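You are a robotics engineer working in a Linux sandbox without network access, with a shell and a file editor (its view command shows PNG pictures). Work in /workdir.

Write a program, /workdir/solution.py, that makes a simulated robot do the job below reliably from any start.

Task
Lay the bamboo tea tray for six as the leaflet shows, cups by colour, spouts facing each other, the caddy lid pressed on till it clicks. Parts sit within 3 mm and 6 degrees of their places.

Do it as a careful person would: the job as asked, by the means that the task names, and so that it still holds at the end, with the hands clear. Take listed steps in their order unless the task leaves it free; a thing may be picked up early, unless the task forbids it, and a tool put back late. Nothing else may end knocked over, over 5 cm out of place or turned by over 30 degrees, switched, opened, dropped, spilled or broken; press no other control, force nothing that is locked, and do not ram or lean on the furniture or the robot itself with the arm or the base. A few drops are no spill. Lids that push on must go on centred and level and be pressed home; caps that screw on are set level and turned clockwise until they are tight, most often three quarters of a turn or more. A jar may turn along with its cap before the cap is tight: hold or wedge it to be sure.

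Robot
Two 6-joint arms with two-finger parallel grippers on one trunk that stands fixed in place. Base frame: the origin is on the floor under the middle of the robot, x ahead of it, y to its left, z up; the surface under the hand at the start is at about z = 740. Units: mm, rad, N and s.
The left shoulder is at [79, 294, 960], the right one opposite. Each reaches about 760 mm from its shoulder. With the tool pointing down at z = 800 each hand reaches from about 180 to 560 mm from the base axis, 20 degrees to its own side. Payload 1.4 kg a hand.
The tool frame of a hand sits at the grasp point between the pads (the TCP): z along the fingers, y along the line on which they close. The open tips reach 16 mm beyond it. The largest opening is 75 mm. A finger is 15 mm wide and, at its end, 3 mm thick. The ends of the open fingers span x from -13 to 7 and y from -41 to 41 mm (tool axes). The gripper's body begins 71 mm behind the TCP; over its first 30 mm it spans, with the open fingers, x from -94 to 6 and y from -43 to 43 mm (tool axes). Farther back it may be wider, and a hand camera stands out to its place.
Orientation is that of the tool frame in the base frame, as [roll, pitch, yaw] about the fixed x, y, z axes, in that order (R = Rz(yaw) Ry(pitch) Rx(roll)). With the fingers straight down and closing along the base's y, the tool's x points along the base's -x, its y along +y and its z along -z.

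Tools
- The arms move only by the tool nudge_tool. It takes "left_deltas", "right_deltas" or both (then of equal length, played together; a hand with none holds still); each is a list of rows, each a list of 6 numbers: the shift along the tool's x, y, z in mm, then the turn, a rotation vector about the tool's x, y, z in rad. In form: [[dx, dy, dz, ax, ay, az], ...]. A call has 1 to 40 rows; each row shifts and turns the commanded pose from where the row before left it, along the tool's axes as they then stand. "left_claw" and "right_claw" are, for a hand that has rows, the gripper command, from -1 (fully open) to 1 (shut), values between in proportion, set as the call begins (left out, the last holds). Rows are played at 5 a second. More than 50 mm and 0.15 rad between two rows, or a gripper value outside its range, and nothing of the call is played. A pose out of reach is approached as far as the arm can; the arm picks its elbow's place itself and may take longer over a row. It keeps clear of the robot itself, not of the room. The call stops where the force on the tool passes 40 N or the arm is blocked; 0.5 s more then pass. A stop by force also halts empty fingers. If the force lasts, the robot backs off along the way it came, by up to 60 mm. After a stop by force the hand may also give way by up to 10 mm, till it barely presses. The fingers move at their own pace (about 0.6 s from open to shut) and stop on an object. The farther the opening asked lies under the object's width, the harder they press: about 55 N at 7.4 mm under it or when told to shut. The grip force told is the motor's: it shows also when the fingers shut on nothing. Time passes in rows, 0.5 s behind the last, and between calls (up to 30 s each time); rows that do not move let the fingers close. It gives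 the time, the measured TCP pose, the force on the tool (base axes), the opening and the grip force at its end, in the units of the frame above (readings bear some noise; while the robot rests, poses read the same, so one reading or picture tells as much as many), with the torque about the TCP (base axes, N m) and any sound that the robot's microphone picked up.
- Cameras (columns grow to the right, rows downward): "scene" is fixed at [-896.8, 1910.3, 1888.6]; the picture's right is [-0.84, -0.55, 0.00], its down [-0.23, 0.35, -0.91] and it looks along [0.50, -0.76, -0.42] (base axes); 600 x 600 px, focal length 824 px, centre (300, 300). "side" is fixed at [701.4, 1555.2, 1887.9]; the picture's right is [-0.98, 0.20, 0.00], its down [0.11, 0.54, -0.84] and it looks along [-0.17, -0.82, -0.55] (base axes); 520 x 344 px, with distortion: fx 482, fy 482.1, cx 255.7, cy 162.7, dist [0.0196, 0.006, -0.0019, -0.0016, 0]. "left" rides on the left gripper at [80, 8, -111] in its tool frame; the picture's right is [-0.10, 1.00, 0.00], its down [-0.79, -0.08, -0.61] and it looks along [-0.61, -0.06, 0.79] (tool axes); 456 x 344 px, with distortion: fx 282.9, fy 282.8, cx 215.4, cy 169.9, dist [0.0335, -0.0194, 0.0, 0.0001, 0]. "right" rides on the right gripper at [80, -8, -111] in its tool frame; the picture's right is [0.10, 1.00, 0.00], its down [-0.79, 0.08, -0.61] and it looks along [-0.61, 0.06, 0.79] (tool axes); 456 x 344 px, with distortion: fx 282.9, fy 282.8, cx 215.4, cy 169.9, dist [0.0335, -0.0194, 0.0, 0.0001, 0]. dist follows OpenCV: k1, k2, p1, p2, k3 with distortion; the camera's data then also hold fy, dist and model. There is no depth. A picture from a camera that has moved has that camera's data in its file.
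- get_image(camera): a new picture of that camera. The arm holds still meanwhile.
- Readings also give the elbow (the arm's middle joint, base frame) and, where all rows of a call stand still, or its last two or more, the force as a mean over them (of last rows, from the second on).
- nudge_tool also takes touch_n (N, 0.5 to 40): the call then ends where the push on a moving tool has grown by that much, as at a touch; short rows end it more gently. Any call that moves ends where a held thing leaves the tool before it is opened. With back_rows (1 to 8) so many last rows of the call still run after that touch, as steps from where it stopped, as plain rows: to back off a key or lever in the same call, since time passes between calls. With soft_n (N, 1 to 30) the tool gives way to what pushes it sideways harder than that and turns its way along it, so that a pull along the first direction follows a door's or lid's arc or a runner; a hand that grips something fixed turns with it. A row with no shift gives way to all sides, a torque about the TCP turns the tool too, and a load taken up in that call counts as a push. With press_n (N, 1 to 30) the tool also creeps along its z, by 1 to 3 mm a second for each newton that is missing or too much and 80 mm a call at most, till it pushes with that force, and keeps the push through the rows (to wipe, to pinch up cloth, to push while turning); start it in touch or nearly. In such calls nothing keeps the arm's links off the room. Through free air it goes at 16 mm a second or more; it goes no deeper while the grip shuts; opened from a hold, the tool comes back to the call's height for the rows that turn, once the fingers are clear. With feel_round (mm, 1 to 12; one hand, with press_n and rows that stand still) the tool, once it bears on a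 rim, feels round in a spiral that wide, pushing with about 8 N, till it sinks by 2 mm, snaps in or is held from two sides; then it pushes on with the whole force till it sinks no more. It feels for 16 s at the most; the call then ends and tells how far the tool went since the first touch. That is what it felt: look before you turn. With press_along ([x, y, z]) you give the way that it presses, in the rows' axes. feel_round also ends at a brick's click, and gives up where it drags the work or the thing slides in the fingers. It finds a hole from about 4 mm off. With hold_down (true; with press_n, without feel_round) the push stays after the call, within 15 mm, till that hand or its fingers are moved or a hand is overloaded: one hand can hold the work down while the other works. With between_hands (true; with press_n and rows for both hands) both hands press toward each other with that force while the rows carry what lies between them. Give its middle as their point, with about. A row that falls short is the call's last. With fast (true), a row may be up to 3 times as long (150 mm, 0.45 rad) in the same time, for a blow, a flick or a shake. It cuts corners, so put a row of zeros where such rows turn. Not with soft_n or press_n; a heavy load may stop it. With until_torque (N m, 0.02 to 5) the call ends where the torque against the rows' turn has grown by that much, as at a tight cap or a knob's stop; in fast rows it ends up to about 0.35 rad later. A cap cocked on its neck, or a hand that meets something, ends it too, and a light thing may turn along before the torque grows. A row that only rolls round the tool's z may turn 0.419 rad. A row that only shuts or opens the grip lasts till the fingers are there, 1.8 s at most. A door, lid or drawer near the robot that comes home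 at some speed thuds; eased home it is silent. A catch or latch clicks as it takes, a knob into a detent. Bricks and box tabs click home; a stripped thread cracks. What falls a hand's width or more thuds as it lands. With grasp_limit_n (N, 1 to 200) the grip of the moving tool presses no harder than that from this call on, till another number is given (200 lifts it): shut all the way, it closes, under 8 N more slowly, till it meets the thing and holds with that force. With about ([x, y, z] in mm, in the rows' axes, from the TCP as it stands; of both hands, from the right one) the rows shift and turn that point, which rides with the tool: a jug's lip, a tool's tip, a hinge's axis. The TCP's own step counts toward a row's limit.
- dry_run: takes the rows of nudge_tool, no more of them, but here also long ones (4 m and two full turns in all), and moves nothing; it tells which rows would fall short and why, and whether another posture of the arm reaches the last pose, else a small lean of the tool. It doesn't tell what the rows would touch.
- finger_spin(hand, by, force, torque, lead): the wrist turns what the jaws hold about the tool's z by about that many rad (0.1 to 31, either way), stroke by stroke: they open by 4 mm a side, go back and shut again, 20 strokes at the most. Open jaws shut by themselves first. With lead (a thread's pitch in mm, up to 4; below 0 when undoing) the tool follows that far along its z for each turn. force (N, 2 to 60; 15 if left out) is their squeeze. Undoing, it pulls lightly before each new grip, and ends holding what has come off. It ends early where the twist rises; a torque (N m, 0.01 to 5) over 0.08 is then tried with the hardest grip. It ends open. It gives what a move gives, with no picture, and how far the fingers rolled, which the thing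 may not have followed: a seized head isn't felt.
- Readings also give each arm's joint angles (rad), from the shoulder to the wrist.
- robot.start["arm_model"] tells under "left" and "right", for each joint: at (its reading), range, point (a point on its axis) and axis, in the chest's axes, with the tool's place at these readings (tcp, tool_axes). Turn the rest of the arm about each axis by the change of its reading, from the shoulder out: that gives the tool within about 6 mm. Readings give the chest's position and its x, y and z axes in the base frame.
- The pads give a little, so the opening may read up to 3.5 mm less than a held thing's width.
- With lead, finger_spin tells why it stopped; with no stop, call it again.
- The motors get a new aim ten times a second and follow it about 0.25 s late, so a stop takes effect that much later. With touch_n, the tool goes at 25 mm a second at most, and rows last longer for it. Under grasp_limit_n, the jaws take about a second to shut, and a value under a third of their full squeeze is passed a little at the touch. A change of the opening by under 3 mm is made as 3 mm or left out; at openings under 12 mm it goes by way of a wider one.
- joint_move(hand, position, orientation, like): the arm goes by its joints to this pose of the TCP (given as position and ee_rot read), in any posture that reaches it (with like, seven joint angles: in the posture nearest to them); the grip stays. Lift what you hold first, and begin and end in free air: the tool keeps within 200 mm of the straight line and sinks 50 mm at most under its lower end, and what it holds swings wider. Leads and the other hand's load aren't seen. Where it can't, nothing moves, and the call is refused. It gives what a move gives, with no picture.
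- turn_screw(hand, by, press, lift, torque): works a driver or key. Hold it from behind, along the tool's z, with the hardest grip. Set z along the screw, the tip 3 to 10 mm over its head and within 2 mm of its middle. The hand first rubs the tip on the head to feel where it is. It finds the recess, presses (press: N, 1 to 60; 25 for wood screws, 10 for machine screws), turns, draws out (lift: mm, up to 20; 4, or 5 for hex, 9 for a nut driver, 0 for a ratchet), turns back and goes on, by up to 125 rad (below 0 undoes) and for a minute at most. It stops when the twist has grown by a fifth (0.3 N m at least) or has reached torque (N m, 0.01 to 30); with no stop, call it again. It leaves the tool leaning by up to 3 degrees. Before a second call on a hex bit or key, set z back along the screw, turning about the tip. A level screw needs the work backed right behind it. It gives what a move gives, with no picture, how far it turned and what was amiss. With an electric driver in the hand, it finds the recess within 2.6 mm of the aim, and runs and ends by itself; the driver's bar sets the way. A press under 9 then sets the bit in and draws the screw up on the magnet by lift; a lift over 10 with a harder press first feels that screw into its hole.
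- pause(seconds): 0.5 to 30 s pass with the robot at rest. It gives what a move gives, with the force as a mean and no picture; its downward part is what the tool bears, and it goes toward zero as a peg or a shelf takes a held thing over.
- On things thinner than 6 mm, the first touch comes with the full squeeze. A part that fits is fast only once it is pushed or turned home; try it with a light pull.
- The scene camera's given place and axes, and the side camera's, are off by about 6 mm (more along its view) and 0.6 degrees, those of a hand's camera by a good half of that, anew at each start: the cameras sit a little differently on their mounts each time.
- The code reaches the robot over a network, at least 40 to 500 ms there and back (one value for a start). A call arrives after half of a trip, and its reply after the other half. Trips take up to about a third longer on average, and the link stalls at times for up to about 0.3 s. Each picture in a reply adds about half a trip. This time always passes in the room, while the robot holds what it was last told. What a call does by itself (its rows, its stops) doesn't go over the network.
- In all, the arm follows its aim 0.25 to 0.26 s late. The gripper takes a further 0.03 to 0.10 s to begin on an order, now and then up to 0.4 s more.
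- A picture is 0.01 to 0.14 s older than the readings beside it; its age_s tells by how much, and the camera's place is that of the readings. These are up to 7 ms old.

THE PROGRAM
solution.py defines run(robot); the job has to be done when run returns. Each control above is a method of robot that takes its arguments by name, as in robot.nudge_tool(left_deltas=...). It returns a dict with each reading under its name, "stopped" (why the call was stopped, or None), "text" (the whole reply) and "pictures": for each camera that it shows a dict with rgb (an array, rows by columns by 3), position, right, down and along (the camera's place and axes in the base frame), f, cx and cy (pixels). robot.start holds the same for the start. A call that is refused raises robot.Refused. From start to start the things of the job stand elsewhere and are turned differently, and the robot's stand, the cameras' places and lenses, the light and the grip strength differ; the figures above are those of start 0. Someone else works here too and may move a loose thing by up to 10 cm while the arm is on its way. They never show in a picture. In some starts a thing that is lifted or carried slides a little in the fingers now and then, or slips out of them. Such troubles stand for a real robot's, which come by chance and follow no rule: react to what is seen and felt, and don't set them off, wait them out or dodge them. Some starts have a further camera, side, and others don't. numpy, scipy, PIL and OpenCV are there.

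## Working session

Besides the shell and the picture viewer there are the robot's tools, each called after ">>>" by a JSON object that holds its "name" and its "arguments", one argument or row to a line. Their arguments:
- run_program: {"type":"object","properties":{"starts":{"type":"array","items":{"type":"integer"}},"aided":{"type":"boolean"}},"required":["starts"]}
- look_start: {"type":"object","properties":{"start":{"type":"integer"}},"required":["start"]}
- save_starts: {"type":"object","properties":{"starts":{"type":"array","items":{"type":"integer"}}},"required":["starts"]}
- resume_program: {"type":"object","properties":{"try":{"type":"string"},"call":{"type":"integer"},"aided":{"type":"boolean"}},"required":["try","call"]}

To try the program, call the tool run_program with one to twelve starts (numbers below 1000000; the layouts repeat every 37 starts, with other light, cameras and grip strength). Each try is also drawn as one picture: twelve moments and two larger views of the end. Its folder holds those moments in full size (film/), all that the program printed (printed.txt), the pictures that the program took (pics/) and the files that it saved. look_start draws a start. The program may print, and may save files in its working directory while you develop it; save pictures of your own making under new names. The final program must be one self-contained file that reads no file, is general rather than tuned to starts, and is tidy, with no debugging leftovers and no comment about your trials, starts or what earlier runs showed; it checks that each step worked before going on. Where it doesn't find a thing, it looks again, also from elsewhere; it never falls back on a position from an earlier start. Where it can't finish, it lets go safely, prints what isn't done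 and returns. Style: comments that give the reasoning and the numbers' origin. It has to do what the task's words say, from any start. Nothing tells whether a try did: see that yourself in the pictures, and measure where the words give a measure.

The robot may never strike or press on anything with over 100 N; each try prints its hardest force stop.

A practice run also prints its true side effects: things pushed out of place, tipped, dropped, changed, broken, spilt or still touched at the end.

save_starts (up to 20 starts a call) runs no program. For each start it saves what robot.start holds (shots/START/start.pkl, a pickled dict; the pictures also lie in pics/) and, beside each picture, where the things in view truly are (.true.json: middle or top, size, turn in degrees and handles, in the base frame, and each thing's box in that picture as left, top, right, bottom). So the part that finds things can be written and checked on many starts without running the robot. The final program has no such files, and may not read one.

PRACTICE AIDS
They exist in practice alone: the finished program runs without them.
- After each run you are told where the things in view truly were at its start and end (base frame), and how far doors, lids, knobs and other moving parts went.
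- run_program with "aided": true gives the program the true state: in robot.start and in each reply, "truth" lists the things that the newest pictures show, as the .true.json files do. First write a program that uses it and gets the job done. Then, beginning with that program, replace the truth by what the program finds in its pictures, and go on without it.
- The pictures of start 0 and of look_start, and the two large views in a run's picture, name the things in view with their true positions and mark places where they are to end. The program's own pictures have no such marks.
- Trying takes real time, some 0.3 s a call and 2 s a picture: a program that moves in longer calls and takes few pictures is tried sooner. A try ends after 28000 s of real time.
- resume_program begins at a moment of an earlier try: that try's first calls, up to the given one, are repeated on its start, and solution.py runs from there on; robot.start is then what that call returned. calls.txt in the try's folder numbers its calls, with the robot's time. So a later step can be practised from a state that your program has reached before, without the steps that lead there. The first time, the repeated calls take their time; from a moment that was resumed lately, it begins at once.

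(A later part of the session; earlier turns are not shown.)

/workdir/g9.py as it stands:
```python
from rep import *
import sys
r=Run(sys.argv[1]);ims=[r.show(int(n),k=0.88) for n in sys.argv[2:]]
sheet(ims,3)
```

```bash
cd /workdir; rm -f v/a.png; python3 g9.py 030_start4 371 373 377 379 381 383; cat c6.py | head -30; cat src/55_finding.py
```

```text
from rep import *
def replay(run,k,show=False):
    r=Run(run);E=[i for i,e in enumerate(r.L) if e['kind']=='examine'];i=E[k];e=r.L[i]
    ns=[]
    for x in r.L[i+1:i+4]:
        if x['kind']=='look' and 'after' in x: ns.append(x['after']['n'])
        else: break
    j,a,p,f=r.job(ns[-1]);P=[]
    for n in ns:
        d=r.looks[n]['after']['arms'][r.looks[n]['arm']=='right'];a.q,a.width=d['q'],d['width'];p=Picture(a,r.data(n));p.slack.value=d['local'].copy();P.append(p)
    j.room.things=[t for t in j.room.things if not(t.name==e['name'] and np.allclose(t.pose(),e['pose'],atol=2.5))]
    return j,P,Thing(e['name'],KINDS[e['name']].shape,e['pose'],LET_GO),ns
if __name__=='__main__':
    ims=[]
    for k in (0,2,3):
        j,P,t,ns=replay('019_start2',k);x,y=t.pose()[:2,3]
        print(t.name,ns,[(round(float(s),2),p) for s,p in sightings(P,t.name,j.room,(x-130,x+130,y-130,y+130))[:3]])
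        t0=time.time();ok=locate(P,t,j.room);print(ok,t.pose()[:3,3],lean_of(t.pose()),'sup',borne_out(P,t,j.room.things),'col',colour_share(P,t,j.room.things),time.time()-t0)
        ims+=[draw(p,[t],j.room.things+[t],around=t,w=150 if k else 90,size=300) for p in P]
    sheet(ims,3)
# ---------------------------------------------------------------------------
# Finding parts: blobs of their colour are tried against their outline.
# ---------------------------------------------------------------------------

# Spreads of poses: of the tray and of a part as last seen, of a part known only to stand on a level
# surface, of one in the fingers or seen lying, of one just let go, and of one that may have fallen.
TRAY_SEEN = (1.5, 1.5, 0.1, 0.0005, 0.0005, 0.005)
SEEN = (1.5, 1.5, 0.3, 0.003, 0.003, 0.03)
ON_TABLE = (10, 10, 0.3, 0.003, 0.003, 0.2)
IN_HAND = LYING = (2, 2, 2, 0.03, 0.03, 0.05)
LET_GO = (3, 3, 3, 0.06, 0.06, 0.1)
ANY_WAY = (8, 8, 8, 0.2, 0.2, 0.2)
# The share of its outline that a picture bears out is above 0.5 for a thing that is there and below 0.3 if not.
SURE, PRESENT, ABSENT = 0.7, 0.42, 0.33


def borne_out(pictures, thing, scene):
    found, total = support(pictures, thing, scene)
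    return found / max(total, 15)


def refit(pictures, thing, scene, spread, guesses, reaches=COARSE[1:], slacks=()):
    """Fit a thing by itself from several first guesses, and keep the result if the pictures bear it out.

    The guesses are moves in its own frame, the likeliest first; a later one has to fit clearly better."""
    rest, error, best = thing.rest, thing.error, (-np.inf, 0, None, [])
    for guess in guesses:
        thing.put(rest @ small(error.value) @ guess, spread)
        for slack in slacks:
            slack.value = slack.mean.copy()
        fit(pictures, [thing], [thing.error, *slacks], reaches, scene)
        found, total = support(pictures, thing, scene)
        if merit(found, total) > best[0] + 0.04 * total:
            best = (merit(found, total), found / max(total, 15), thing.rest @ small(thing.error.value),
                    [slack.value for slack in slacks])
        if best[1] > SURE:
            break
    thing.rest, thing.error = (best[2], Unknown(error.spread)) if best[1] > PRESENT else (rest, error)
    for slack, value in zip(slacks, best[3]):
        slack.value = value if best[1] > PRESENT else slack.mean.copy()
    return best[1] > PRESENT


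def refit_held(picture, part, scene):
    """A held part may have slid down in the fingers, or swung about their pads."""
    across, pads = inverse(part.rest)[:3, 1], (KINDS[part.name].tips + 5) * UP
    slides = [pose(rise * UP) for rise in (0, -3, 3, -6, 6, -10, -15)]
    swings = [about(pads, sign * turn * across) for turn in (0.12, 0.25, 0.4, 0.55) for sign in (1, -1)]
    return refit([picture], part, scene, IN_HAND, slides + swings, COARSE[2:])


def tint_map(pictures, colour, xs, ys, height, room=None):
    """Over a level grid: the weighted sum of the pictures' likeness to a colour, and the sum of weights.

    Given the room, only what is seen against its table counts: leaflet and wall share colours with the parts."""
    tinted, weight = 0.0, 0.0
    for picture in pictures:
        pixels, visible, distance = picture.from_above(xs, ys, height)
        if room:
            eye, grid = picture.camera()[:3, 3], np.stack(np.broadcast_arrays(xs[:, None], ys, height), -1)
            visible &= room.inland(eye + (grid - eye) * (eye[2] - TABLE) / (eye[2] - height)) > 12
        share = visible * (300 / np.maximum(distance, 200)) ** 3
        tinted, weight = tinted + share * picture.tint(colour, pixels), weight + share
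    return tinted, weight


def blobs(pictures, colour, discs, area, floor, room=None):
    """Places in the area (x from, x to, y from, y to) over which these discs (height, radius) show the colour.

    They come with a score up to 1, the best first."""
    pitch, score = 3.0, 0.0
    xs, ys = np.arange(*area[:2], pitch, np.float32), np.arange(*area[2:], pitch, np.float32)
    for height, radius in discs:
        tinted, weight = tint_map(pictures, colour, xs, ys, floor + height, room)
        out = np.hypot(*np.mgrid[-15:16, -15:16]) * pitch / radius
        for region, sign in ((out < 0.9, 1), ((out > 1.15) & (out < 1.5), -1)):
            region = region / region.sum()
            score += sign * cv2.filter2D(tinted, -1, region) / (cv2.filter2D(weight, -1, region) + 0.03)
    score /= len(discs)
    peaks = np.argwhere((score == cv2.dilate(score, np.ones((9, 9)))) & (score > 0.15))
    peaks = sorted(peaks, key=lambda peak: -score[tuple(peak)])
    return [(score[row, column], upright([xs[row], ys[column], floor])) for row, column in peaks]


def tinted_share(pictures, thing, points_in, scene):
    """The mean likeness to the thing's colour over its visible points, as chosen by `points_in(picture)`."""
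    tinted, count = 0.0, 0
    for picture in pictures:
        tool = picture.tool()
        seen = apply(inverse(picture.camera()) @ thing.pose(tool), points_in(picture))
        seen = seen[picture.shows(picture.project(seen)) & (seen[:, 2] > 30)]
        seen = seen[picture.unhidden(seen, [other for other in scene if other is not thing], tool)]
        if len(seen):
            tinted += picture.tint(KINDS[thing.name].colour, picture.project(seen)).sum()
            count += len(seen)
    return tinted / max(count, 1)


def turn_to_fit(pictures, thing, scene, spread=ON_TABLE):
    """Turn a pot or pitcher about its axis until handle and spout lie on its colour and edges."""
    start, trials = thing.rest @ small(thing.error.value), []
    beads = thing.shape.beads[:, [0, 0, 1]] * [1, 0, 1]
    for yaw in np.arange(0, 2 * math.pi, 0.1):
        thing.put(start @ upright(ORIGIN, yaw), spread)
        trials.append((tinted_share(pictures, thing, lambda _: beads, scene), yaw))
    peaks = [trial for i, trial in enumerate(trials) if trial[0] >= max(trials[i - 1], trials[(i + 1) % len(trials)])[0]]
    fits = []
    for _, yaw in sorted(peaks, reverse=True)[:3]:
        thing.put(start @ upright(ORIGIN, yaw), spread)
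        fit(pictures, [thing], [thing.error], FINE, scene)
        fits.append((merit(*support(pictures, thing, scene)), thing.rest @ small(thing.error.value)))
    thing.put(max(fits, key=lambda one: one[0])[1], spread)


def coloured_middle(kind):
    return UP * min(np.mean(kind.discs, axis=0)[0], kind.shape.height / 2)


def colour_share(pictures, thing, scene, scale=0.7):
    """How much of the area just inside the thing's outline has its colour, or just outside with a scale over 1."""
    middle = coloured_middle(KINDS[thing.name])
    return tinted_share(pictures, thing, lambda picture: middle + scale * (picture.outline(thing)[0] - middle), scene)


def best_views(pictures, thing, scene, count=4):
    """The nearest pictures that show the thing."""
    place = thing.pose()[:3, 3]
    pictures = sorted(pictures, key=lambda picture: np.linalg.norm(picture.camera()[:3, 3] - place))
    return list(itertools.islice((picture for picture in pictures if len(picture.outline(thing, scene)[0]) >= 12), count))


def try_out(pictures, name, guess, scene):
    """Fit a part of this kind near the guess; returns it and the pictures that show it best."""
    thing = Thing(name, KINDS[name].shape, guess, ON_TABLE)
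    pictures = best_views(pictures, thing, scene)
    if thing.shape.tubes:
        # Handle and spout pull a blob aside, and would mislead the fit while their direction is unknown.
        body, fits = Thing(name, thing.shape.plain()), []
        for shift in np.vstack([np.zeros(3), 8 * circle(4)]):
            body.put(shifted(guess, shift), ON_TABLE)
            fit(pictures, [body], [body.error], COARSE[2:], scene)
            fits.append((merit(*support(pictures, body, scene)), body.pose()))
        score, thing.rest = max(fits, key=lambda one: one[0])
        if score > 0:
            turn_to_fit(pictures, thing, scene)
    else:
        fit(pictures, [thing], [thing.error], COARSE[2:], scene)
    thing.put(thing.pose(), ON_TABLE)
    return thing, pictures


def overlap(a, b):
    return flat_distance(a.pose(), b.pose()) < 0.8 * (a.shape.radius + b.shape.radius)


def find_parts(pictures, wanted, room):
    """Parts of the wanted kinds (name: how many) that stand on the table and are not yet known.

    Guesses are taken in the order of their merit, and each edge in a picture counts for one thing only."""
    scene, standing = room.things, room.standing()
    trials, parts = [], []
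    for name, count in wanted.items():
        guesses = [guess for _, guess in blobs(pictures, KINDS[name].colour, KINDS[name].discs, room.area(), TABLE)
                   if room.bears(guess) and all(flat_distance(guess, thing.pose()) > 25 for thing in standing)]
        # Other kinds of the same colour take up some of the best places.
        rivals = sum(kind.count for other, kind in KINDS.items() if other != name and kind.colour == KINDS[name].colour)
        trials += [try_out(pictures, name, guess, scene) for guess in guesses[:count + rivals + 2]]
    unclaimed = {picture: np.ones(picture.free.shape, np.float32) for picture in pictures}

    def claim(thing):
        for picture in pictures:
            pixels, shares = picture.bears_out(thing, scene + parts)
            for column, row in pixels[shares > 0.3].round().astype(int).tolist():
                cv2.circle(unclaimed[picture], (column, row), 3, 0, -1)

    def worth(thing, views):
        found = total = 0
        for picture in views:
            pixels, shares = picture.bears_out(thing, scene + parts)
            if len(shares):
                found += shares @ picture.colours(pixels[None], unclaimed[picture]).ravel().clip(0, 1)
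                total += len(shares)
        return merit(found * min(1.0, colour_share(views, thing, scene + parts) / 0.4), total)

    for thing in standing:
        claim(thing)
    queue = [(worth(*trial), trial) for trial in trials]
    while queue:
        queue.sort(key=lambda entry: entry[0])
        _, (thing, views) = queue.pop()
        if (sum(part.name == thing.name for part in parts) == wanted[thing.name]
                or any(overlap(thing, other) for other in standing + parts)):
            continue
        score = worth(thing, views)
        if queue and 4 < score < queue[-1][0]:
            queue.append((score, (thing, views)))
        elif score > 4:
            parts.append(thing)
            claim(thing)
    return parts


def sightings(pictures, name, room, area):
    """Points at any height where the pictures show this kind's colour and no known thing accounts for it.

    They come with a score up to 1, the best first."""
    kind, found = KINDS[name], []
    discs = [(0, np.mean(kind.discs, axis=0)[1])]
    for height in (8, 20, 32, 45, 60, 75):
        for score, place in blobs(pictures, kind.colour, discs, area, TABLE + height, room):
            for thing in room.standing():
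                columns = thing.shape.columns(thing.pose())
                if (np.hypot(*(columns[:, :2] - place[:2, 3]).T) < columns[:, 3] + discs[0][1] / 2).any():
                    # A part may have come to rest on another, but seldom does.
                    score *= 0 if (KINDS[thing.name].colour if thing.name in KINDS else "walnut") == kind.colour else 0.6
            if score > 0.15 and room.inland(place[:3, 3]) > -5:
                found.append((score, place[:3, 3]))
    best = []
    for score, point in sorted(found, key=lambda one: -one[0]):
        if all(np.linalg.norm((point - other)[:2]) > 30 for _, other in best):
            best.append((score, point))
    return best


def resting_poses(kind, point, room):
    """Poses in which a part may have come to rest with its coloured middle at this point, or straight under it."""
    floor = room.floor_under(point)
    poses = [pose(point, rot([0, 0, 2 * math.pi * step / steps]) @ rot([0, lean, 0])) @ pose(-coloured_middle(kind))
             for lean, steps in ((0, 1), (1.5, 24), (0.3, 6), (0.8, 12), (math.pi, 1), (2.3, 12)) for step in range(steps)]
    on_floor = [shifted(there, (floor - kind.shape.plain().lowest(there)) * UP) for there in poses]
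    return on_floor + poses if room.top_under(point, kind.shape.radius) > floor else on_floor


def slid_onto_colour(pictures, kind, there):
    """Slide a pose level to where the part's colour best fills its outline and ends there.

    Returns that contrast and the pose. This finds a part from much farther off than its edges do."""
    shifts, ways = np.mgrid[-24:25:3, -24:25:3, :1].reshape(3, -1).T, circle(24)
    middle, sums = coloured_middle(kind), np.zeros((2, 2, len(shifts)))
    body = np.vstack([r * ways + z * UP for r, z in kind.shape.profile if z < 2 * middle[2] + 1])
    for picture in pictures:
        view = inverse(picture.camera())
        corners = picture.project(apply(view @ there, body)) - picture.project(apply(view @ there, middle))
        # In each direction the outline lies at the nearest of the lines that touch it from outside.
        border = ways[:, :2] * ((corners @ ways.T[:2]).max(0) / np.maximum(ways @ ways.T, 0.01)).min(1)[:, None]
        centres = picture.project(apply(view, apply(there, middle) + shifts))
        for side, scales in enumerate(((0.5, 0.85), (1.15, 1.4))):
            pixels = centres[:, None] + np.vstack([scale * border for scale in scales])
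            seen = picture.shows(pixels)
            sums[side] += (seen * picture.tint(kind.colour, pixels)).sum(1), seen.sum(1)
    inside, outside = sums[:, 0] / (sums[:, 1] + 10)
    return (inside - outside).max(), shifted(there, shifts[(inside - outside).argmax()])


def plausible(pictures, name, there):
    """The tray's dark rim can pass for the brush's handle, but it has no gold ferrule."""
    axis = apply(there, np.outer(np.arange(31, 53, 3), UP))  # seen from above, the ferrule hides the axis below it
    views = ((picture, picture.project(apply(inverse(picture.camera()), axis))) for picture in pictures)
    return name != "brush" or any((one.shows(pixels) * one.tint("gold", pixels)).max() > 0.5 for one, pixels in views)


def locate(pictures, thing, room):
    """Fit a part to pictures from several sides: where it was thought to be, or else in any pose near that.

    Returns the evidence for it: the share of its outline that is borne out, and more if its colour ends there."""
    kind, scene, slacks, there = KINDS[thing.name], room.things, [picture.slack for picture in pictures], thing.pose()
    for slack in slacks:  # where few known things are in view, the pictures are a little at odds
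        slack.mean, slack.spread = slack.value.copy(), np.array([1e-4] * 6 + [1.2, 1.2, 0.8])
    refit(pictures, thing, scene, LET_GO, [pose()], COARSE[2:], slacks)
    if borne_out(pictures, thing, scene) < 0.6 or not plausible(pictures, thing.name, thing.pose()):
        # Handle and spout would mislead the fit while their direction is unknown.
        body = Thing(thing.name, kind.shape.plain(), thing.pose())
        guesses = [thing.pose(), slid_onto_colour(pictures, kind, there)[1]]
        guesses += [shifted(there, -drop * UP) for drop in (5, 10, 20, 40)
                    if kind.shape.lowest(there) - drop > room.floor_under(there[:3, 3]) - 10]
        x, y, _ = apply(there, coloured_middle(kind))
        for _, point in sightings(pictures, thing.name, room, (x - 130, x + 130, y - 130, y + 130))[:3]:
            slid = [slid_onto_colour(pictures, kind, guess) for guess in resting_poses(kind, point, room)]
            # The caddy's lid has the same outline either way up, and is likelier to be upright.
            slid.sort(key=lambda one: 0.03 * lean_of(one[1]) - one[0])
            guesses += [guess for _, guess in slid if plausible(pictures, thing.name, guess)][:12]
        guesses = [inverse(body.pose()) @ guess for guess in guesses if plausible(pictures, thing.name, guess)]
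        if not refit(pictures, body, scene, ANY_WAY, guesses, COARSE, slacks):
            return 0.0
        # A fit that is nearly right may still have caught a wrong edge here and there.
        middle = coloured_middle(kind)
        refit(pictures, body, scene, LET_GO, [pose()] + [pose(rise * UP) for rise in (5, -5)]
              + [about(middle, 0.25 * way) for way in circle(4)], COARSE[2:], slacks)
        thing.move(body.pose(), LET_GO)
        if kind.shape.tubes:
            turn_to_fit(pictures, thing, scene, LET_GO)
    contrast = colour_share(pictures, thing, scene) - colour_share(pictures, thing, scene, 1.3)
    found, total = support(pictures, thing, scene)
    possible = room.holds_up(thing) and plausible(pictures, thing.name, thing.pose())
    return (found / max(total, 1) + 0.5 * max(contrast, 0)) * min(total / 50, 1) * possible
```

View /workdir/v/a.png

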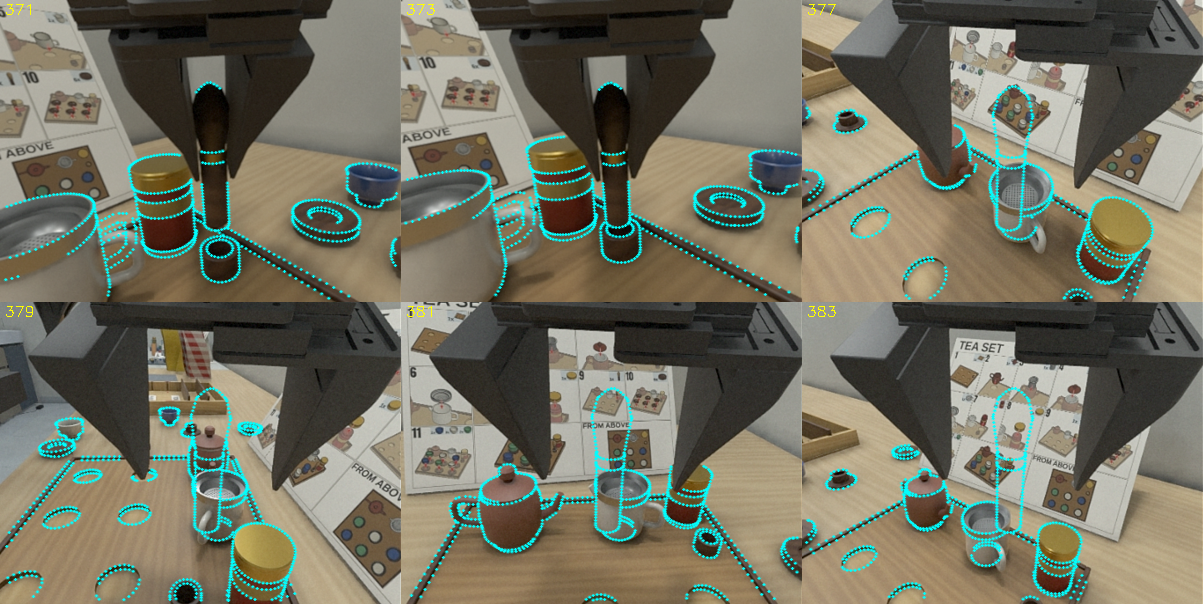

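```bash
cd /workdir; cat src/40_seeing.py
```

```text
# ---------------------------------------------------------------------------
# Seeing: poses and the arms' errors are fitted to the edges in the pictures.
# ---------------------------------------------------------------------------

def small(error):
    return pose(error[:3], rot(error[3:]))


class Thing:
    """Something with a shape and a pose.

    `rest` is counted from the tool while a `hand` holds it, from the `tray` while it rides on that."""

    def __init__(self, name, shape, rest=None, spread=(1,) * 6, hand=None, tray=None):
        self.name, self.shape, self.hand, self.tray = name, shape, hand, tray
        self.doubted = False  # a picture did not show it where it was
        self.false_alarms = 0
        self.put(rest, spread)

    def put(self, rest, spread):
        self.rest, self.error = rest, Unknown(spread)

    def pose(self, tool=None):
        own = self.rest @ small(self.error.value)
        if self.hand:
            return (self.hand.tool() if tool is None else tool) @ own
        return self.tray.pose() @ own if self.tray else own

    def move(self, there, spread, hand=None, tray=None):
        """Note that it is at this pose of the base frame, and with what it moves from now on."""
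        self.hand, self.tray = hand, tray
        self.put(inverse(hand.tool() if hand else tray.pose() if tray else np.eye(4)) @ there, spread)


class Picture:
    """A hand camera's picture, with the joint readings at which it was taken."""

    BODY_ROW = 255  # from this row on the gripper's body is in the way
    # What the calibration leaves unexplained: errors of the joints, and a shift.
    SLACK = np.array([0.0025, 0.0015, 0.0015, 0.002, 0.003, 0.003, 0.1, 0.1, 0.1])

    def __init__(self, arm, data):
        self.arm, self.rgb = arm, data["rgb"]
        self.smooth = cv2.GaussianBlur(self.rgb.astype(np.float32), (0, 0), 0.7)
        self.focal, self.centre = np.array([data["f"], data["fy"]]), np.array([data["cx"], data["cy"]])
        self.distortion = data["dist"][:2]
        self.q = arm.q
        self.slack = Unknown(self.SLACK)
        self.fingers = Thing("fingers", Fingers(arm.width), np.eye(4), hand=arm)
        self.mask()

    def tool(self):
        return self.arm.tool_at(self.q, self.slack.value)

    def camera(self):
        return self.tool() @ self.arm.mount()

    def project(self, points):
        """Pixels of points given in the camera's frame."""
        flat = points[..., :2] / np.maximum(points[..., 2:], 1.0)
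        square = np.minimum((flat * flat).sum(-1, keepdims=True), 1.5)
        return flat * (1 + square * (self.distortion[0] + square * self.distortion[1])) * self.focal + self.centre

    def mask(self):
        """Mark the pixels that show the room rather than the hand, the robot's platform or the picture's border."""
        self.free = np.zeros(self.rgb.shape[:2], np.uint8)
        self.free[3:self.BODY_ROW, 3:-3] = 1
        rows, columns = np.indices(self.free.shape)
        # The platform lies on one side of the plane through the eye and its front edge.
        camera = self.camera()
        x, y, z = np.cross(PLATFORM - camera[:3, 3], [0, 1, 0]) @ camera[:3, :3]
        self.free[x * (columns - self.centre[0]) / self.focal[0] + y * (rows - self.centre[1]) / self.focal[1] + z < 0] = 0
        for slab in self.fingers.shape.slabs():
            pixels = self.project(apply(inverse(self.arm.mount()), slab))
            cv2.fillConvexPoly(self.free, cv2.convexHull(pixels.round().astype(np.int32)), 0)
        self.free = cv2.erode(self.free, np.ones((5, 5), np.uint8))

    def shows(self, pixels):
        rows, columns = self.free.shape
        at = np.clip(np.rint(pixels), 0, [columns - 1, rows - 1]).astype(int)
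        return self.free[at[..., 1], at[..., 0]] > 0

    def colours(self, pixels, image=None):
        pixels = pixels.astype(np.float32)
        return cv2.remap(self.smooth if image is None else image, pixels[..., 0], pixels[..., 1],
                         cv2.INTER_CUBIC, borderMode=cv2.BORDER_REPLICATE)

    def from_above(self, xs, ys, height):
        """The pixels of a level grid at this height, where it is in view, and how far away."""
        view = inverse(self.camera()).astype(np.float32)
        seen = (xs[:, None, None] * view[:3, 0] + ys[None, :, None] * view[:3, 1]
                + np.float32(height) * view[:3, 2] + view[:3, 3])
        pixels = self.project(seen)
        return pixels, self.shows(pixels) & (seen[..., 2] > 30), np.linalg.norm(seen, axis=2)

    def tints(self):
        """For each colour in COLOURS, how likely each pixel is of it."""
        light = np.log(cv2.pyrDown(self.rgb).astype(np.float32) + 12) - self.arm.table_colour
        shade = np.stack([light[..., 0] - light[..., 1], light[..., 2] - light[..., 1], light.mean(2)], -1)
        odds = {name: (1 + (((shade - np.float32(mean)) / np.float32(spread)) ** 2).sum(2) / 6) ** -4.5
                / math.prod(spread) for name, (mean, spread) in COLOURS.items()}
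        total = sum(odds.values()) + 1.0  # one more share stands for any other colour
        return {name: share / total for name, share in odds.items()}

    def tint(self, colour, pixels):
        return self.colours(pixels.reshape(-1, pixels.shape[-2], 2) / 2, self.tints[colour]).reshape(pixels.shape[:-1])

    def unhidden(self, points, others, tool):
        """Which of these points (camera frame) have none of the other things in front of them."""
        view = inverse(tool @ self.arm.mount())
        clear = np.ones(len(points), bool)
        lengths = np.linalg.norm(points, axis=1)
        for other in others:
            there = view @ other.pose(tool)
            middle = apply(there, other.shape.middle)
            along = np.minimum(points @ middle / lengths, lengths)
            near = clear & (middle @ middle - along * (2 * points @ middle / lengths - along) < other.shape.ball ** 2)
            if near.any():
                back = inverse(there)
                clear[near] = ~other.shape.hides(apply(back, points[near]), back[:3, 3])
        return clear

    def outline(self, thing, scene=()):
        """The thing's visible edge points in its own frame, their pixels and the edges' normals there."""
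        tool = self.tool()
        there = inverse(tool @ self.arm.mount()) @ thing.pose(tool)
        eye = inverse(there)[:3, 3]
        if thing is not self.fingers:
            x, y, z = apply(there, thing.shape.middle)
            if z < -thing.shape.ball or max(abs(x) - 0.87 * z, -y - 0.61 * z, y - 0.33 * z) > 1.4 * thing.shape.ball:
                return np.zeros((0, 3)), np.zeros((0, 2)), np.zeros((0, 2))
        points, directions = thing.shape.edges(eye, max(2.0, np.linalg.norm(eye) / 80))
        seen = apply(there, points)
        pixels = self.project(seen)
        along = self.project(seen + 0.5 * directions @ there[:3, :3].T) - pixels
        normals = along[:, ::-1] * [1, -1] / (np.linalg.norm(along, axis=1)[:, None] + 1e-9)
        keep = seen[:, 2] > 30
        if thing is not self.fingers:
            keep &= self.shows(pixels)
            keep[keep] = self.unhidden(seen[keep], [other for other in scene if other is not thing], tool)
        return points[keep], pixels[keep], normals[keep]

    def edges_near(self, pixels, normals, reach, signed):
        """Offset along each normal to the best edge within `reach` pixels, and its contrast."""
        pitch = 0.5 if reach < 8 else 1.0
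        steps = np.arange(-reach - 2, reach + 2.01, pitch)
        spots = pixels[:, None] + steps[:, None] * normals[:, None]
        beside = 1.2 * normals[:, None, ::-1] * [1, -1]
        colours = (self.colours(spots - beside) + self.colours(spots) + self.colours(spots + beside)) / 3
        slope = (colours[:, 2:] - colours[:, :-2]) / (2 * pitch)
        light = slope.mean(2)
        # Changes of hue count more than those of brightness, which shadows cause too.
        strength = light if signed else np.sqrt(light ** 2 + 3 * ((slope - light[..., None]) ** 2).mean(2))
        level = colours[:, 1:-1].mean(2) + 25
        steps, rows = steps[1:-1], np.arange(len(pixels))
        inner = strength[:, 1:-1]
        peaks = (inner >= strength[:, 2:]) & (inner > strength[:, :-2]) & (inner > 0)
        merit = np.sqrt(np.abs(inner) / level[:, 1:-1]) * np.exp(-0.7 * (steps[1:-1] / reach) ** 2) * peaks
        best = merit.argmax(1) + 1
        before, top, after = strength[rows, best - 1], strength[rows, best], strength[rows, best + 1]
        offsets = steps[best] + pitch * np.clip(0.5 * (before - after) / (before - 2 * top + after - 1e-9), -1, 1)
        return offsets, np.where(peaks.any(1), top / level[rows, best], 0.0)

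    def match(self, thing, scene, reach):
        """Edge points of a thing with their offsets from the picture's edges and their weights."""
        points, pixels, normals = self.outline(thing, scene)
        if not len(points):
            return points, normals, np.zeros(0), np.zeros(0)
        offsets, contrast = self.edges_near(pixels, normals, reach, thing.shape.signed)
        weights = contrast ** 2 / (contrast ** 2 + 0.03 ** 2)  # the table's grain stays under 0.03
        if thing is not self.fingers:
            weights *= self.shows(pixels + offsets[:, None] * normals)
        return points, normals, offsets, weights

    def bears_out(self, thing, scene):
        """The pixels of the thing's outline, and for each a share from 0 to 1 of an edge right on it."""
        points, _, offsets, weights = self.match(thing, scene, 2.5)
        pixels = self.project(apply(inverse(self.camera()) @ thing.pose(self.tool()), points))
        return pixels, weights * np.exp(-0.5 * (offsets / 0.9) ** 2)

    def camera_motions(self, unknowns):
        """How the camera moves, in its own frame, for each component of these unknowns."""
        back, motions = inverse(self.camera()), {}
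        for unknown in (self.arm.mount_error, self.arm.joint_error, self.slack):
            if unknown in unknowns:
                columns = []
                for i, value in enumerate(unknown.value):
                    unknown.value[i] = value + 1e-5
                    step = back @ self.camera()
                    unknown.value[i] = value
                    columns.append(np.concatenate([step[:3, 3], turn_of(step[:3, :3])]) / 1e-5)
                motions[unknown] = np.array(columns).T
        return motions


def fit(pictures, things, unknowns, reaches, scene=(), fingers=False):
    """Adjust the unknowns until the things' edges lie on those in the pictures.

    One robust Gauss-Newton step is made for each search reach (pixels).
    Returns each unknown's standard deviations."""
    ends = np.cumsum([len(unknown.value) for unknown in unknowns])
    slots = {unknown: slice(end - len(unknown.value), end) for unknown, end in zip(unknowns, ends)}
    for reach in reaches:
        scale = max(0.5, reach / 4)
        stiffness = np.concatenate([unknown.spread for unknown in unknowns]) ** -2.0
        normal = np.diag(stiffness)
        pull = stiffness * np.concatenate([unknown.mean - unknown.value for unknown in unknowns])
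        for picture in pictures:
            tool, motions = picture.tool(), None
            view = inverse(tool @ picture.arm.mount())
            for thing in list(things) + [picture.fingers] * fingers:
                points, normals, offsets, weights = picture.match(thing, scene, reach)
                if len(points) < 4:
                    continue
                motions = picture.camera_motions(slots) if motions is None else motions
                seen = apply(view @ thing.pose(tool), points)
                slope = normals * picture.focal / seen[:, 2:]
                slope = np.column_stack([slope, -(slope * seen[:, :2]).sum(1) / seen[:, 2]])
                by_camera = -np.hstack([slope, np.cross(seen, slope)])
                blocks = {unknown: by_camera @ motion for unknown, motion in motions.items()
                          if thing.hand is None or unknown is picture.arm.mount_error}
                for moved in (thing, thing.tray):
                    if moved and moved.error in slots:
                        there = view @ moved.pose(tool)
                        along = slope @ there[:3, :3]
                        turned = np.cross(apply(inverse(there), seen), along)
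                        blocks[moved.error] = np.hstack([along @ rot(moved.error.value[3:]).T, turned])
                weights = weights / (1 + (offsets / scale) ** 2) ** 2 / (1.5 * scale) ** 2
                for one, a in blocks.items():
                    pull[slots[one]] += a.T @ (weights * offsets)
                    for other, b in blocks.items():
                        normal[slots[one], slots[other]] += (a.T * weights) @ b
        step = np.linalg.solve(normal, pull)
        for unknown in unknowns:
            unknown.value += step[slots[unknown]]
    deviations = np.sqrt(np.diag(np.linalg.inv(normal)))
    return {unknown: deviations[slots[unknown]] for unknown in unknowns}


def support(pictures, thing, scene=()):
    """How many of the thing's edge points have an edge on them, and how many are in view."""
    borne = [picture.bears_out(thing, scene)[1] for picture in pictures]
    return sum(shares.sum() for shares in borne), sum(len(shares) for shares in borne)
```

```bash
cd /workdir; cat src/30_shapes.py src/35_parts.py
```

```text
# ---------------------------------------------------------------------------
# Shapes. Each tells which of its edges an eye can see (points and directions,
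# in its own frame) and which points it hides from that eye.
# ---------------------------------------------------------------------------

def strokes(corners, spacing):
    """Points and directions along a polyline."""
    points, directions = [], []
    for a, b in zip(corners, corners[1:]):
        length = np.linalg.norm(b - a)
        count = max(1, round(length / spacing))
        points.append(a + (np.arange(count)[:, None] + 0.5) / count * (b - a))
        directions.append(np.tile((b - a) / length, (count, 1)))
    return np.vstack(points), np.vstack(directions)


class Turned:
    """A body of revolution, with tubes for a spout or a handle.

    The profile lists (radius, height) from the middle of the bottom, up the
    outside and down the inside. `marks` are its corners that show as lines
    even against the body itself. A tube lists (x, height, radius)."""

    signed = False

    def __init__(self, profile, marks=(), tubes=()):
        self.profile, self.marks = np.array(profile, float), list(marks)
        self.tubes = [np.array(tube, float) for tube in tubes]
        step = np.diff(self.profile, axis=0)
        self.normals = step[:, ::-1] * [1, -1] / np.linalg.norm(step, axis=1)[:, None]
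        self.radius, self.height = self.profile.max(0)
        self.extent = max([self.radius] + [(abs(t[:, 0]) + t[:, 2]).max() for t in self.tubes])
        self.middle = UP * self.height / 2
        self.ball = math.hypot(self.extent, self.height / 2)
        beads = [strokes(tube, 4.0)[0] for tube in self.tubes]
        self.beads = np.vstack(beads) if beads else np.zeros((0, 3))
        # For keeping clear: rings (x, radius, height) that make up the top, the underside and the whole outside.
        r, z = self.profile.T
        wider = r[:, None] < r
        self.tops = np.array([(0, r[i], z[i]) for i in range(len(r)) if not (wider[i] & (z >= z[i] - 1)).any()]
                             + [(x, radius, height + radius) for x, height, radius in self.beads[::2]])
        self.undersides = np.array([(0, r[i], z[i]) for i in range(len(r)) if not (wider[i] & (z <= z[i])).any()]
                                   + [(x, radius, height - radius) for x, height, radius in self.beads[::2]])
        self.outside = self.profile[1:z.argmax() + 1]
        self.rings = np.array([(0, *ring) for ring in np.vstack([self.outside, strokes(self.outside, 12.0)[0]])]
                              + [(x, radius, height) for x, height, radius in self.beads[::2]])

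    @functools.cache
    def plain(self):
        """The body without its tubes."""
        return Turned(self.profile, self.marks)

    def columns(self, there):
        """Upright cylinders (x, y, top, radius) round the body in this pose."""
        lean = lean_of(there)
        x, radius, height = (self.tops if lean < 0.15 else self.rings).T
        middles = apply(there, np.column_stack([x, 0 * x, height]))
        return np.column_stack([middles + np.outer(radius * math.sin(lean), UP), radius])

    def balls(self, there):
        """Spheres (x, y, z, radius) whose lowest points lie on the body's underside in this pose."""
        lean = lean_of(there)
        x, radius, height = (self.undersides if lean < 0.15 else self.rings).T
        middles = apply(there, np.column_stack([x, 0 * x, height]))
        return np.column_stack([middles + np.outer(radius * (1 - math.sin(lean)), UP), radius])

    def lowest(self, there):
        balls = self.balls(there)
        return (balls[:, 2] - balls[:, 3]).min()

    def crossings(self, points, eye):
        """Where the lines from points (0) to the eye (1) cross the body; nan where they don't."""
        way = eye - points
        r0, z0 = self.profile[:-1].T
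        dr, dz = np.diff(self.profile, axis=0).T
        dz = np.where(np.abs(dz) < 0.02, 0.02, dz)  # a flat face is taken as a very blunt cone
        there = r0 + (points[:, 2:] - z0) * dr / dz
        growth = way[:, 2:] * dr / dz
        a = (way[:, :2] ** 2).sum(1)[:, None] - growth ** 2
        b = (way[:, :2] * points[:, :2]).sum(1)[:, None] - there * growth
        c = (points[:, :2] ** 2).sum(1)[:, None] - there ** 2
        with np.errstate(invalid="ignore", divide="ignore"):
            root = np.sqrt(b * b - a * c)
            roots = np.stack([(root - b) / a, (-root - b) / a])
            share = (points[:, 2:] + roots * way[:, 2:] - z0) / dz
            return np.hstack(np.where((share >= 0) & (share <= 1), roots, np.nan))

    def hides(self, points, eye):
        hidden = (np.abs(self.crossings(points, eye) - 0.5) < 0.5).any(1)
        if self.tubes:
            way = eye - points
            way /= np.linalg.norm(way, axis=1)[:, None]
            to_bead = self.beads[:, [0, 0, 1]] * [1, 0, 1] - points[:, None]
            along = np.maximum((to_bead * way[:, None]).sum(2), 0)
            hidden |= ((to_bead ** 2).sum(2) - along ** 2 < (0.9 * self.beads[:, 2]) ** 2).any(1)
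        return hidden

    def edges(self, eye, spacing):
        (r, z), (nr, nz) = self.profile.T, self.normals.T
        out, bearing = max(math.hypot(eye[0], eye[1]), 1e-6), math.atan2(eye[1], eye[0])
        lift = nz * (eye[2] - z[:-1]) - nr * r[:-1]  # a face is seen where nr * out * cos + lift > 0
        points, directions, outward, marked = [], [], [], []
        for i in range(1, len(r) - 1):
            ring = circle(max(10, int(2 * math.pi * r[i] / spacing)))
            seen = np.outer(ring[:, :2] @ eye[:2], nr[i - 1:i + 1]) + lift[i - 1:i + 1] > 0
            ring = ring[seen.any(1) if i in self.marks else seen[:, 0] != seen[:, 1]]
            normal = self.normals[i - 1] + self.normals[i]
            normal /= np.linalg.norm(normal)
            points.append(ring * r[i] + UP * z[i])
            directions.append(ring[:, [1, 0, 2]] * [-1, 1, 0])
            outward.append(ring * normal[0] + UP * normal[1])
            marked += [i in self.marks] * len(ring)
        for i in np.flatnonzero(np.abs(lift) < np.abs(nr) * out):
            half = math.acos(-lift[i] / (nr[i] * out))
            for angle in (bearing - half, bearing + half):
                spoke = np.array([math.cos(angle), math.sin(angle), 0])
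                line, along = strokes(self.profile[i:i + 2] @ [spoke, UP], spacing)
                points.append(line)
                directions.append(along)
                outward.append(np.tile(spoke * nr[i] + UP * nz[i], (len(line), 1)))
                marked += [False] * len(line)
        for tube in self.tubes:
            line, along = strokes(tube, spacing)
            middle, along = line[:, [0, 0, 1]] * [1, 0, 1], along[:, [0, 0, 1]] * [1, 0, 1]
            across = np.cross(along, eye - middle)
            across /= np.linalg.norm(across, axis=1)[:, None]
            for side in (across, -across):
                points.append(middle + side * line[:, 2:])
                directions.append(along)
                outward.append(side)
                marked += [False] * len(line)
        points, directions = np.vstack(points), np.vstack(directions)
        clear = points + 0.15 * np.vstack(outward)
        keep = ~self.hides(clear, eye) & (np.array(marked) | np.isnan(self.crossings(clear, eye)).all(1))
        return points[keep], directions[keep]


class Tray:
    """The tray; x runs to the leaflet's right and y to its far side.

    Its edges are signed: the brighter side lies to the left of their direction."""

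    signed = True
    HALF = np.array([150.0, 138.0])
    RIM_WIDTH, RIM, DECK, FLOOR, SKIRT = 6.1, 24.9, 22.0, 16.2, 17.7
    # (x, y, radius) of the recesses: pot, pitcher, caddy, then the stands' middle and near row.
    RECESSES = np.array([(-84, 82, 22.45), (30, 82, 19.45), (115, 102, 22.45),
                         (-92, -15, 18.45), (0, -15, 18.45), (92, -15, 18.45),
                         (-92, -97, 18.45), (0, -97, 18.45), (92, -97, 18.45)])
    HOLDER = (118.0, 44.0)
    middle, ball = UP * 12, 205.0

    def hides(self, points, eye):
        share = (self.RIM - points[:, 2:]) / (eye[2] - points[:, 2:])
        through = (points + share * (eye - points))[:, :2]
        return (points[:, 2] < self.FLOOR - 4) & (np.abs(through) < self.HALF).all(1)

    def edges(self, eye, spacing):
        pieces = []
        for normal in circle(4).round():
            along = np.cross(normal, UP)
            half, length = np.abs(normal[:2]) @ self.HALF, np.abs(along[:2]) @ self.HALF - 12
            # Of the dark rim's two walls the one turned to the eye shows its lower end.
            outer = normal * half + UP * (self.SKIRT if eye @ normal > half else self.RIM)
            inner = normal * (half - self.RIM_WIDTH) + UP * (
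                self.DECK if eye @ normal < half - self.RIM_WIDTH else self.RIM)
            pieces.append(strokes([outer - length * along, outer + length * along], 2 * spacing))
            pieces.append(strokes([inner + length * along, inner - length * along], 2 * spacing))
        for x, y, radius in self.RECESSES:
            ring = circle(max(12, int(2 * math.pi * radius / spacing)))
            view = eye - [x, y, self.DECK]
            facing = ring @ view / np.linalg.norm(view)
            # The far wall is a dark crescent; the floor is brighter than the deck.
            for part, height, way in ((ring[facing < -0.3], self.DECK, 1), (ring[facing < -0.3], self.FLOOR, -1),
                                      (ring[facing > 0.05], self.DECK, -1)):
                pieces.append((part * radius + [x, y, height], way * np.cross(part, UP)))
        return np.vstack([p for p, _ in pieces]), np.vstack([d for _, d in pieces])


class Fingers:
    """The black fingers as the hand's camera sees them, measured in its pictures.

    Rows are (x, y, z) in the tool frame, y counted from a finger's inner face."""

    signed = True
    BACK = np.array([(5.91, 2.87, 14), (5.81, 4.16, 7), (6.02, 5.3, 0), (5.07, 6.88, -6),
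                     (7.78, 8.66, -20), (6.05, 17.08, -35), (6.71, 20.06, -44), (6, 24, -59)])
    FRONT = np.array([(-10.44, 0, 10), (-17.73, 0, 2), (-23.41, 0, -7), (-35.64, 1.19, -18),
                      (-45.68, 1.73, -30), (-60.46, 3.51, -42), (-94, 0, -58)])
    TIP = np.array([(5, 0, 16.6), (5, 2.4, 16.6)])

    def __init__(self, width):
        self.width = width

    def placed(self, points, side):
        return (points + [0, self.width / 2, 0]) * [1, side, 1]

    def edges(self, eye, spacing):
        pieces = []
        for side in (1, -1):
            pieces.append(strokes(self.placed(self.BACK[:-1], side)[::side], 4.0))
            pieces.append(strokes(self.placed(self.TIP, side)[::side], 1.0))
            if self.width > 30:
                pieces.append(strokes(self.placed(self.FRONT[:-1], side)[::-side], 4.0))
        return np.vstack([p for p, _ in pieces]), np.vstack([d for _, d in pieces])

    def balls(self):
        """Spheres (x, y, z, radius) that cover both fingers."""
        balls = []
        for z in (15, 10, 3, -6, -17, -30, -44, -58):
            thickness = np.interp(-z, -self.BACK[:, 2], self.BACK[:, 1])
            front, radius = np.interp(-z, [-16, *-self.FRONT[:, 2]], [-5, *self.FRONT[:, 0]]), thickness / 2
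            count = 2 + int((6 - front) / max(8, thickness))
            for share in np.linspace(0, 1, count):
                size = max(1.5, radius * (1 - 0.6 * share))  # the fingers thin out toward their front edge
                balls += [(6 - size + share * (front - 6 + 2 * size), side * (self.width / 2 + size), z, size)
                          for side in (1, -1)]
        # Each finger is mounted on a plate as long as the gripper's body.
        balls += [(x, side * (self.width / 2 + 15), -64, 12) for x in range(-84, 0, 16) for side in (1, -1)]
        return np.array(balls)

    def slabs(self):
        """Convex slices that together fill both fingers."""
        levels = [np.vstack([self.TIP, (-4, 0, 15)])]
        for x, y, z in self.BACK[1:]:
            front = np.interp(-z, -self.FRONT[:, 2], self.FRONT[:, 0])
            levels.append(np.array([(x, y, z), (x, 0, z), (front, 0, z)]))
        return [self.placed(np.vstack(pair), side) for pair in zip(levels, levels[1:]) for side in (1, -1)]


# ---------------------------------------------------------------------------
# The tea set. Its sizes were fitted to its edges in close pictures from all sides.
# ---------------------------------------------------------------------------

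TEAPOT = Turned([(0, 0), (20.2, 0), (20.4, 5), (24.6, 9.2), (28.8, 17.1), (29.4, 28), (29.8, 40.9), (28.6, 52.8),
                 (25, 61.9), (20.7, 61.3), (21, 54), (25, 35), (20, 10), (0, 8)], marks=[9],
                tubes=[[(-28.1, 49.7, 3.5), (-44.6, 52.4, 3.5), (-51.1, 49.5, 3.5), (-54, 42.9, 3.4),
                        (-53.8, 32.1, 3.3), (-49.7, 26, 3.4), (-44.1, 24, 3.4), (-29.1, 21.5, 3.4)],
                       [(30, 28.8, 6), (42.9, 38.1, 5), (49.8, 55.3, 3.5)]])
INFUSER = Turned([(0, 0), (18.7, 0), (19.5, 42), (24.4, 42.6), (24.5, 44.3), (18.5, 44.3), (18, 1), (0, 1)],
                 marks=[4, 5])
TEAPOT_LID = Turned([(0, 0), (15.8, 0), (15.9, 7.4), (24.9, 7.4), (24.9, 9.8), (17.1, 14), (4.5, 17.1), (4.5, 20.1),
                     (7.4, 22.1), (7.3, 28.1), (5, 30.7), (0, 31.1)])
PITCHER = Turned([(0, 0), (17.5, 0), (17.5, 6.1), (24.7, 9.8), (26.8, 16.3), (26.8, 38), (27.1, 58), (24, 58),
                  (24, 18), (0, 10)], marks=[7],
                 tubes=[[(-25, 48.8, 2.7), (-38.8, 49.9, 2.8), (-45.4, 46.6, 2.8), (-46.1, 35.9, 3.1),
                         (-44.6, 27.2, 3.1), (-38.2, 23.1, 2.7), (-26, 22.2, 2.7)],
                        [(25.9, 40.1, 3.9), (38.8, 55.4, 3.2)]])
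STRAINER = Turned([(0, 0), (15.9, 0), (20.8, 4), (22.7, 9), (28.1, 9), (28.4, 18.3), (27.4, 18.3), (27.4, 10.1),
                   (21.5, 10.1), (19.5, 4.1), (15, 1.1), (0, 1)], marks=[5])
CADDY = Turned([(0, 0), (21, 0), (21.8, 33.5), (21.7, 45.7), (21.7, 54), (19.2, 54), (19.1, 63.8), (18.4, 63.8),
                (18.4, 2), (0, 2)], marks=[2, 3, 7])
CADDY_LID = Turned([(0, 0), (22.7, 0), (23, 13.1), (20.9, 14.5), (0, 14.5)])
BRUSH = Turned([(0, 0), (7.7, 0), (7.7, 42.7), (8.1, 43), (8.1, 49.4), (7.6, 49.7), (10.6, 70.8), (7.7, 80.6),
                (3.4, 84.4), (0, 85.9)], marks=[3, 4])
BRUSH_STAND = Turned([(0, 0), (23.8, 0), (23.8, 4.3), (13.7, 4.3), (13.8, 21.2), (9.7, 21.2), (9.7, 5), (0, 5)])
HOLDER = Turned([(0, 0), (12.45, 0), (12.45, 15.3), (8.55, 15.3), (8.55, 0.5), (0, 0.5)], marks=[3])
STAND = Turned([(0, 0), (17, 0), (17, 7), (28, 7.2), (28, 15.15), (27.3, 16), (15.6, 16), (13.9, 14.6), (13.9, 11.2),
                (0, 11.2)], marks=[4, 7, 8])
CUP = Turned([(0, 0), (11.6, 0), (12.4, 7.4), (17.8, 11.2), (22.5, 14), (23.5, 32.1), (25, 35.6), (23.4, 36.9),
              (22.3, 36), (21, 16), (14, 11), (0, 10)])

# Colours against the table's, as logarithms: red over green, blue over green, brightness.
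# Means and spreads over pictures in different light.
COLOURS = {
    "table": ((0.0, 0.0, -0.05), (0.025, 0.04, 0.3)),
    "bamboo": ((0.08, -0.15, -0.1), (0.035, 0.07, 0.3)),
    "walnut": ((0.08, 0.06, -0.75), (0.05, 0.065, 0.25)),
    "clay": ((0.26, 0.04, -0.6), (0.07, 0.06, 0.45)),
    "grey": ((-0.14, 0.18, -0.2), (0.03, 0.05, 0.45)),
    "green": ((-0.43, -0.02, -0.5), (0.12, 0.08, 0.35)),
    "blue": ((-0.32, 0.55, -0.66), (0.14, 0.15, 0.35)),
    "red": ((0.72, 0.0, -0.9), (0.17, 0.1, 0.4)),
    "gold": ((0.08, -0.53, -0.35), (0.07, 0.13, 0.35)),
}

# discs: level cuts (height, radius) through the part that show its colour from any side.
# tips, width: how high above its foot the fingertips go, and how wide it is in the grip.
Kind = namedtuple("Kind", "shape colour count discs tips width")
KINDS = {
    "teapot": Kind(TEAPOT, "clay", 1, [(12, 26), (58, 25)], 28, 59.5),
    "infuser": Kind(INFUSER, "grey", 1, [(44, 24)], 38, 49),
    "teapot lid": Kind(TEAPOT_LID, "clay", 1, [(11, 25)], 19.5, 14.5),
    "pitcher": Kind(PITCHER, "grey", 1, [(12, 25), (57, 25)], 38, 54),
    "strainer": Kind(STRAINER, "grey", 1, [(15, 28)], 9.5, 56.5),
    "caddy": Kind(CADDY, "red", 1, [(2, 21), (63, 19)], 36, 43.5),
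    "caddy lid": Kind(CADDY_LID, "gold", 1, [(8, 22)], 3.5, 45.5),
    "brush": Kind(BRUSH, "walnut", 1, [(21, 9)], 34, 18),
    "brush stand": Kind(BRUSH_STAND, "walnut", 1, [(4, 23)], 8, 27.5),
    "stand": Kind(STAND, "walnut", 6, [(13, 28)], 8.2, 56),
    "green cup": Kind(CUP, "green", 2, [(14, 21), (35, 24)], 24, 50),
    "white cup": Kind(CUP, "grey", 2, [(14, 21), (35, 24)], 24, 50),
    "blue cup": Kind(CUP, "blue", 2, [(14, 21), (35, 24)], 24, 50),
}
```

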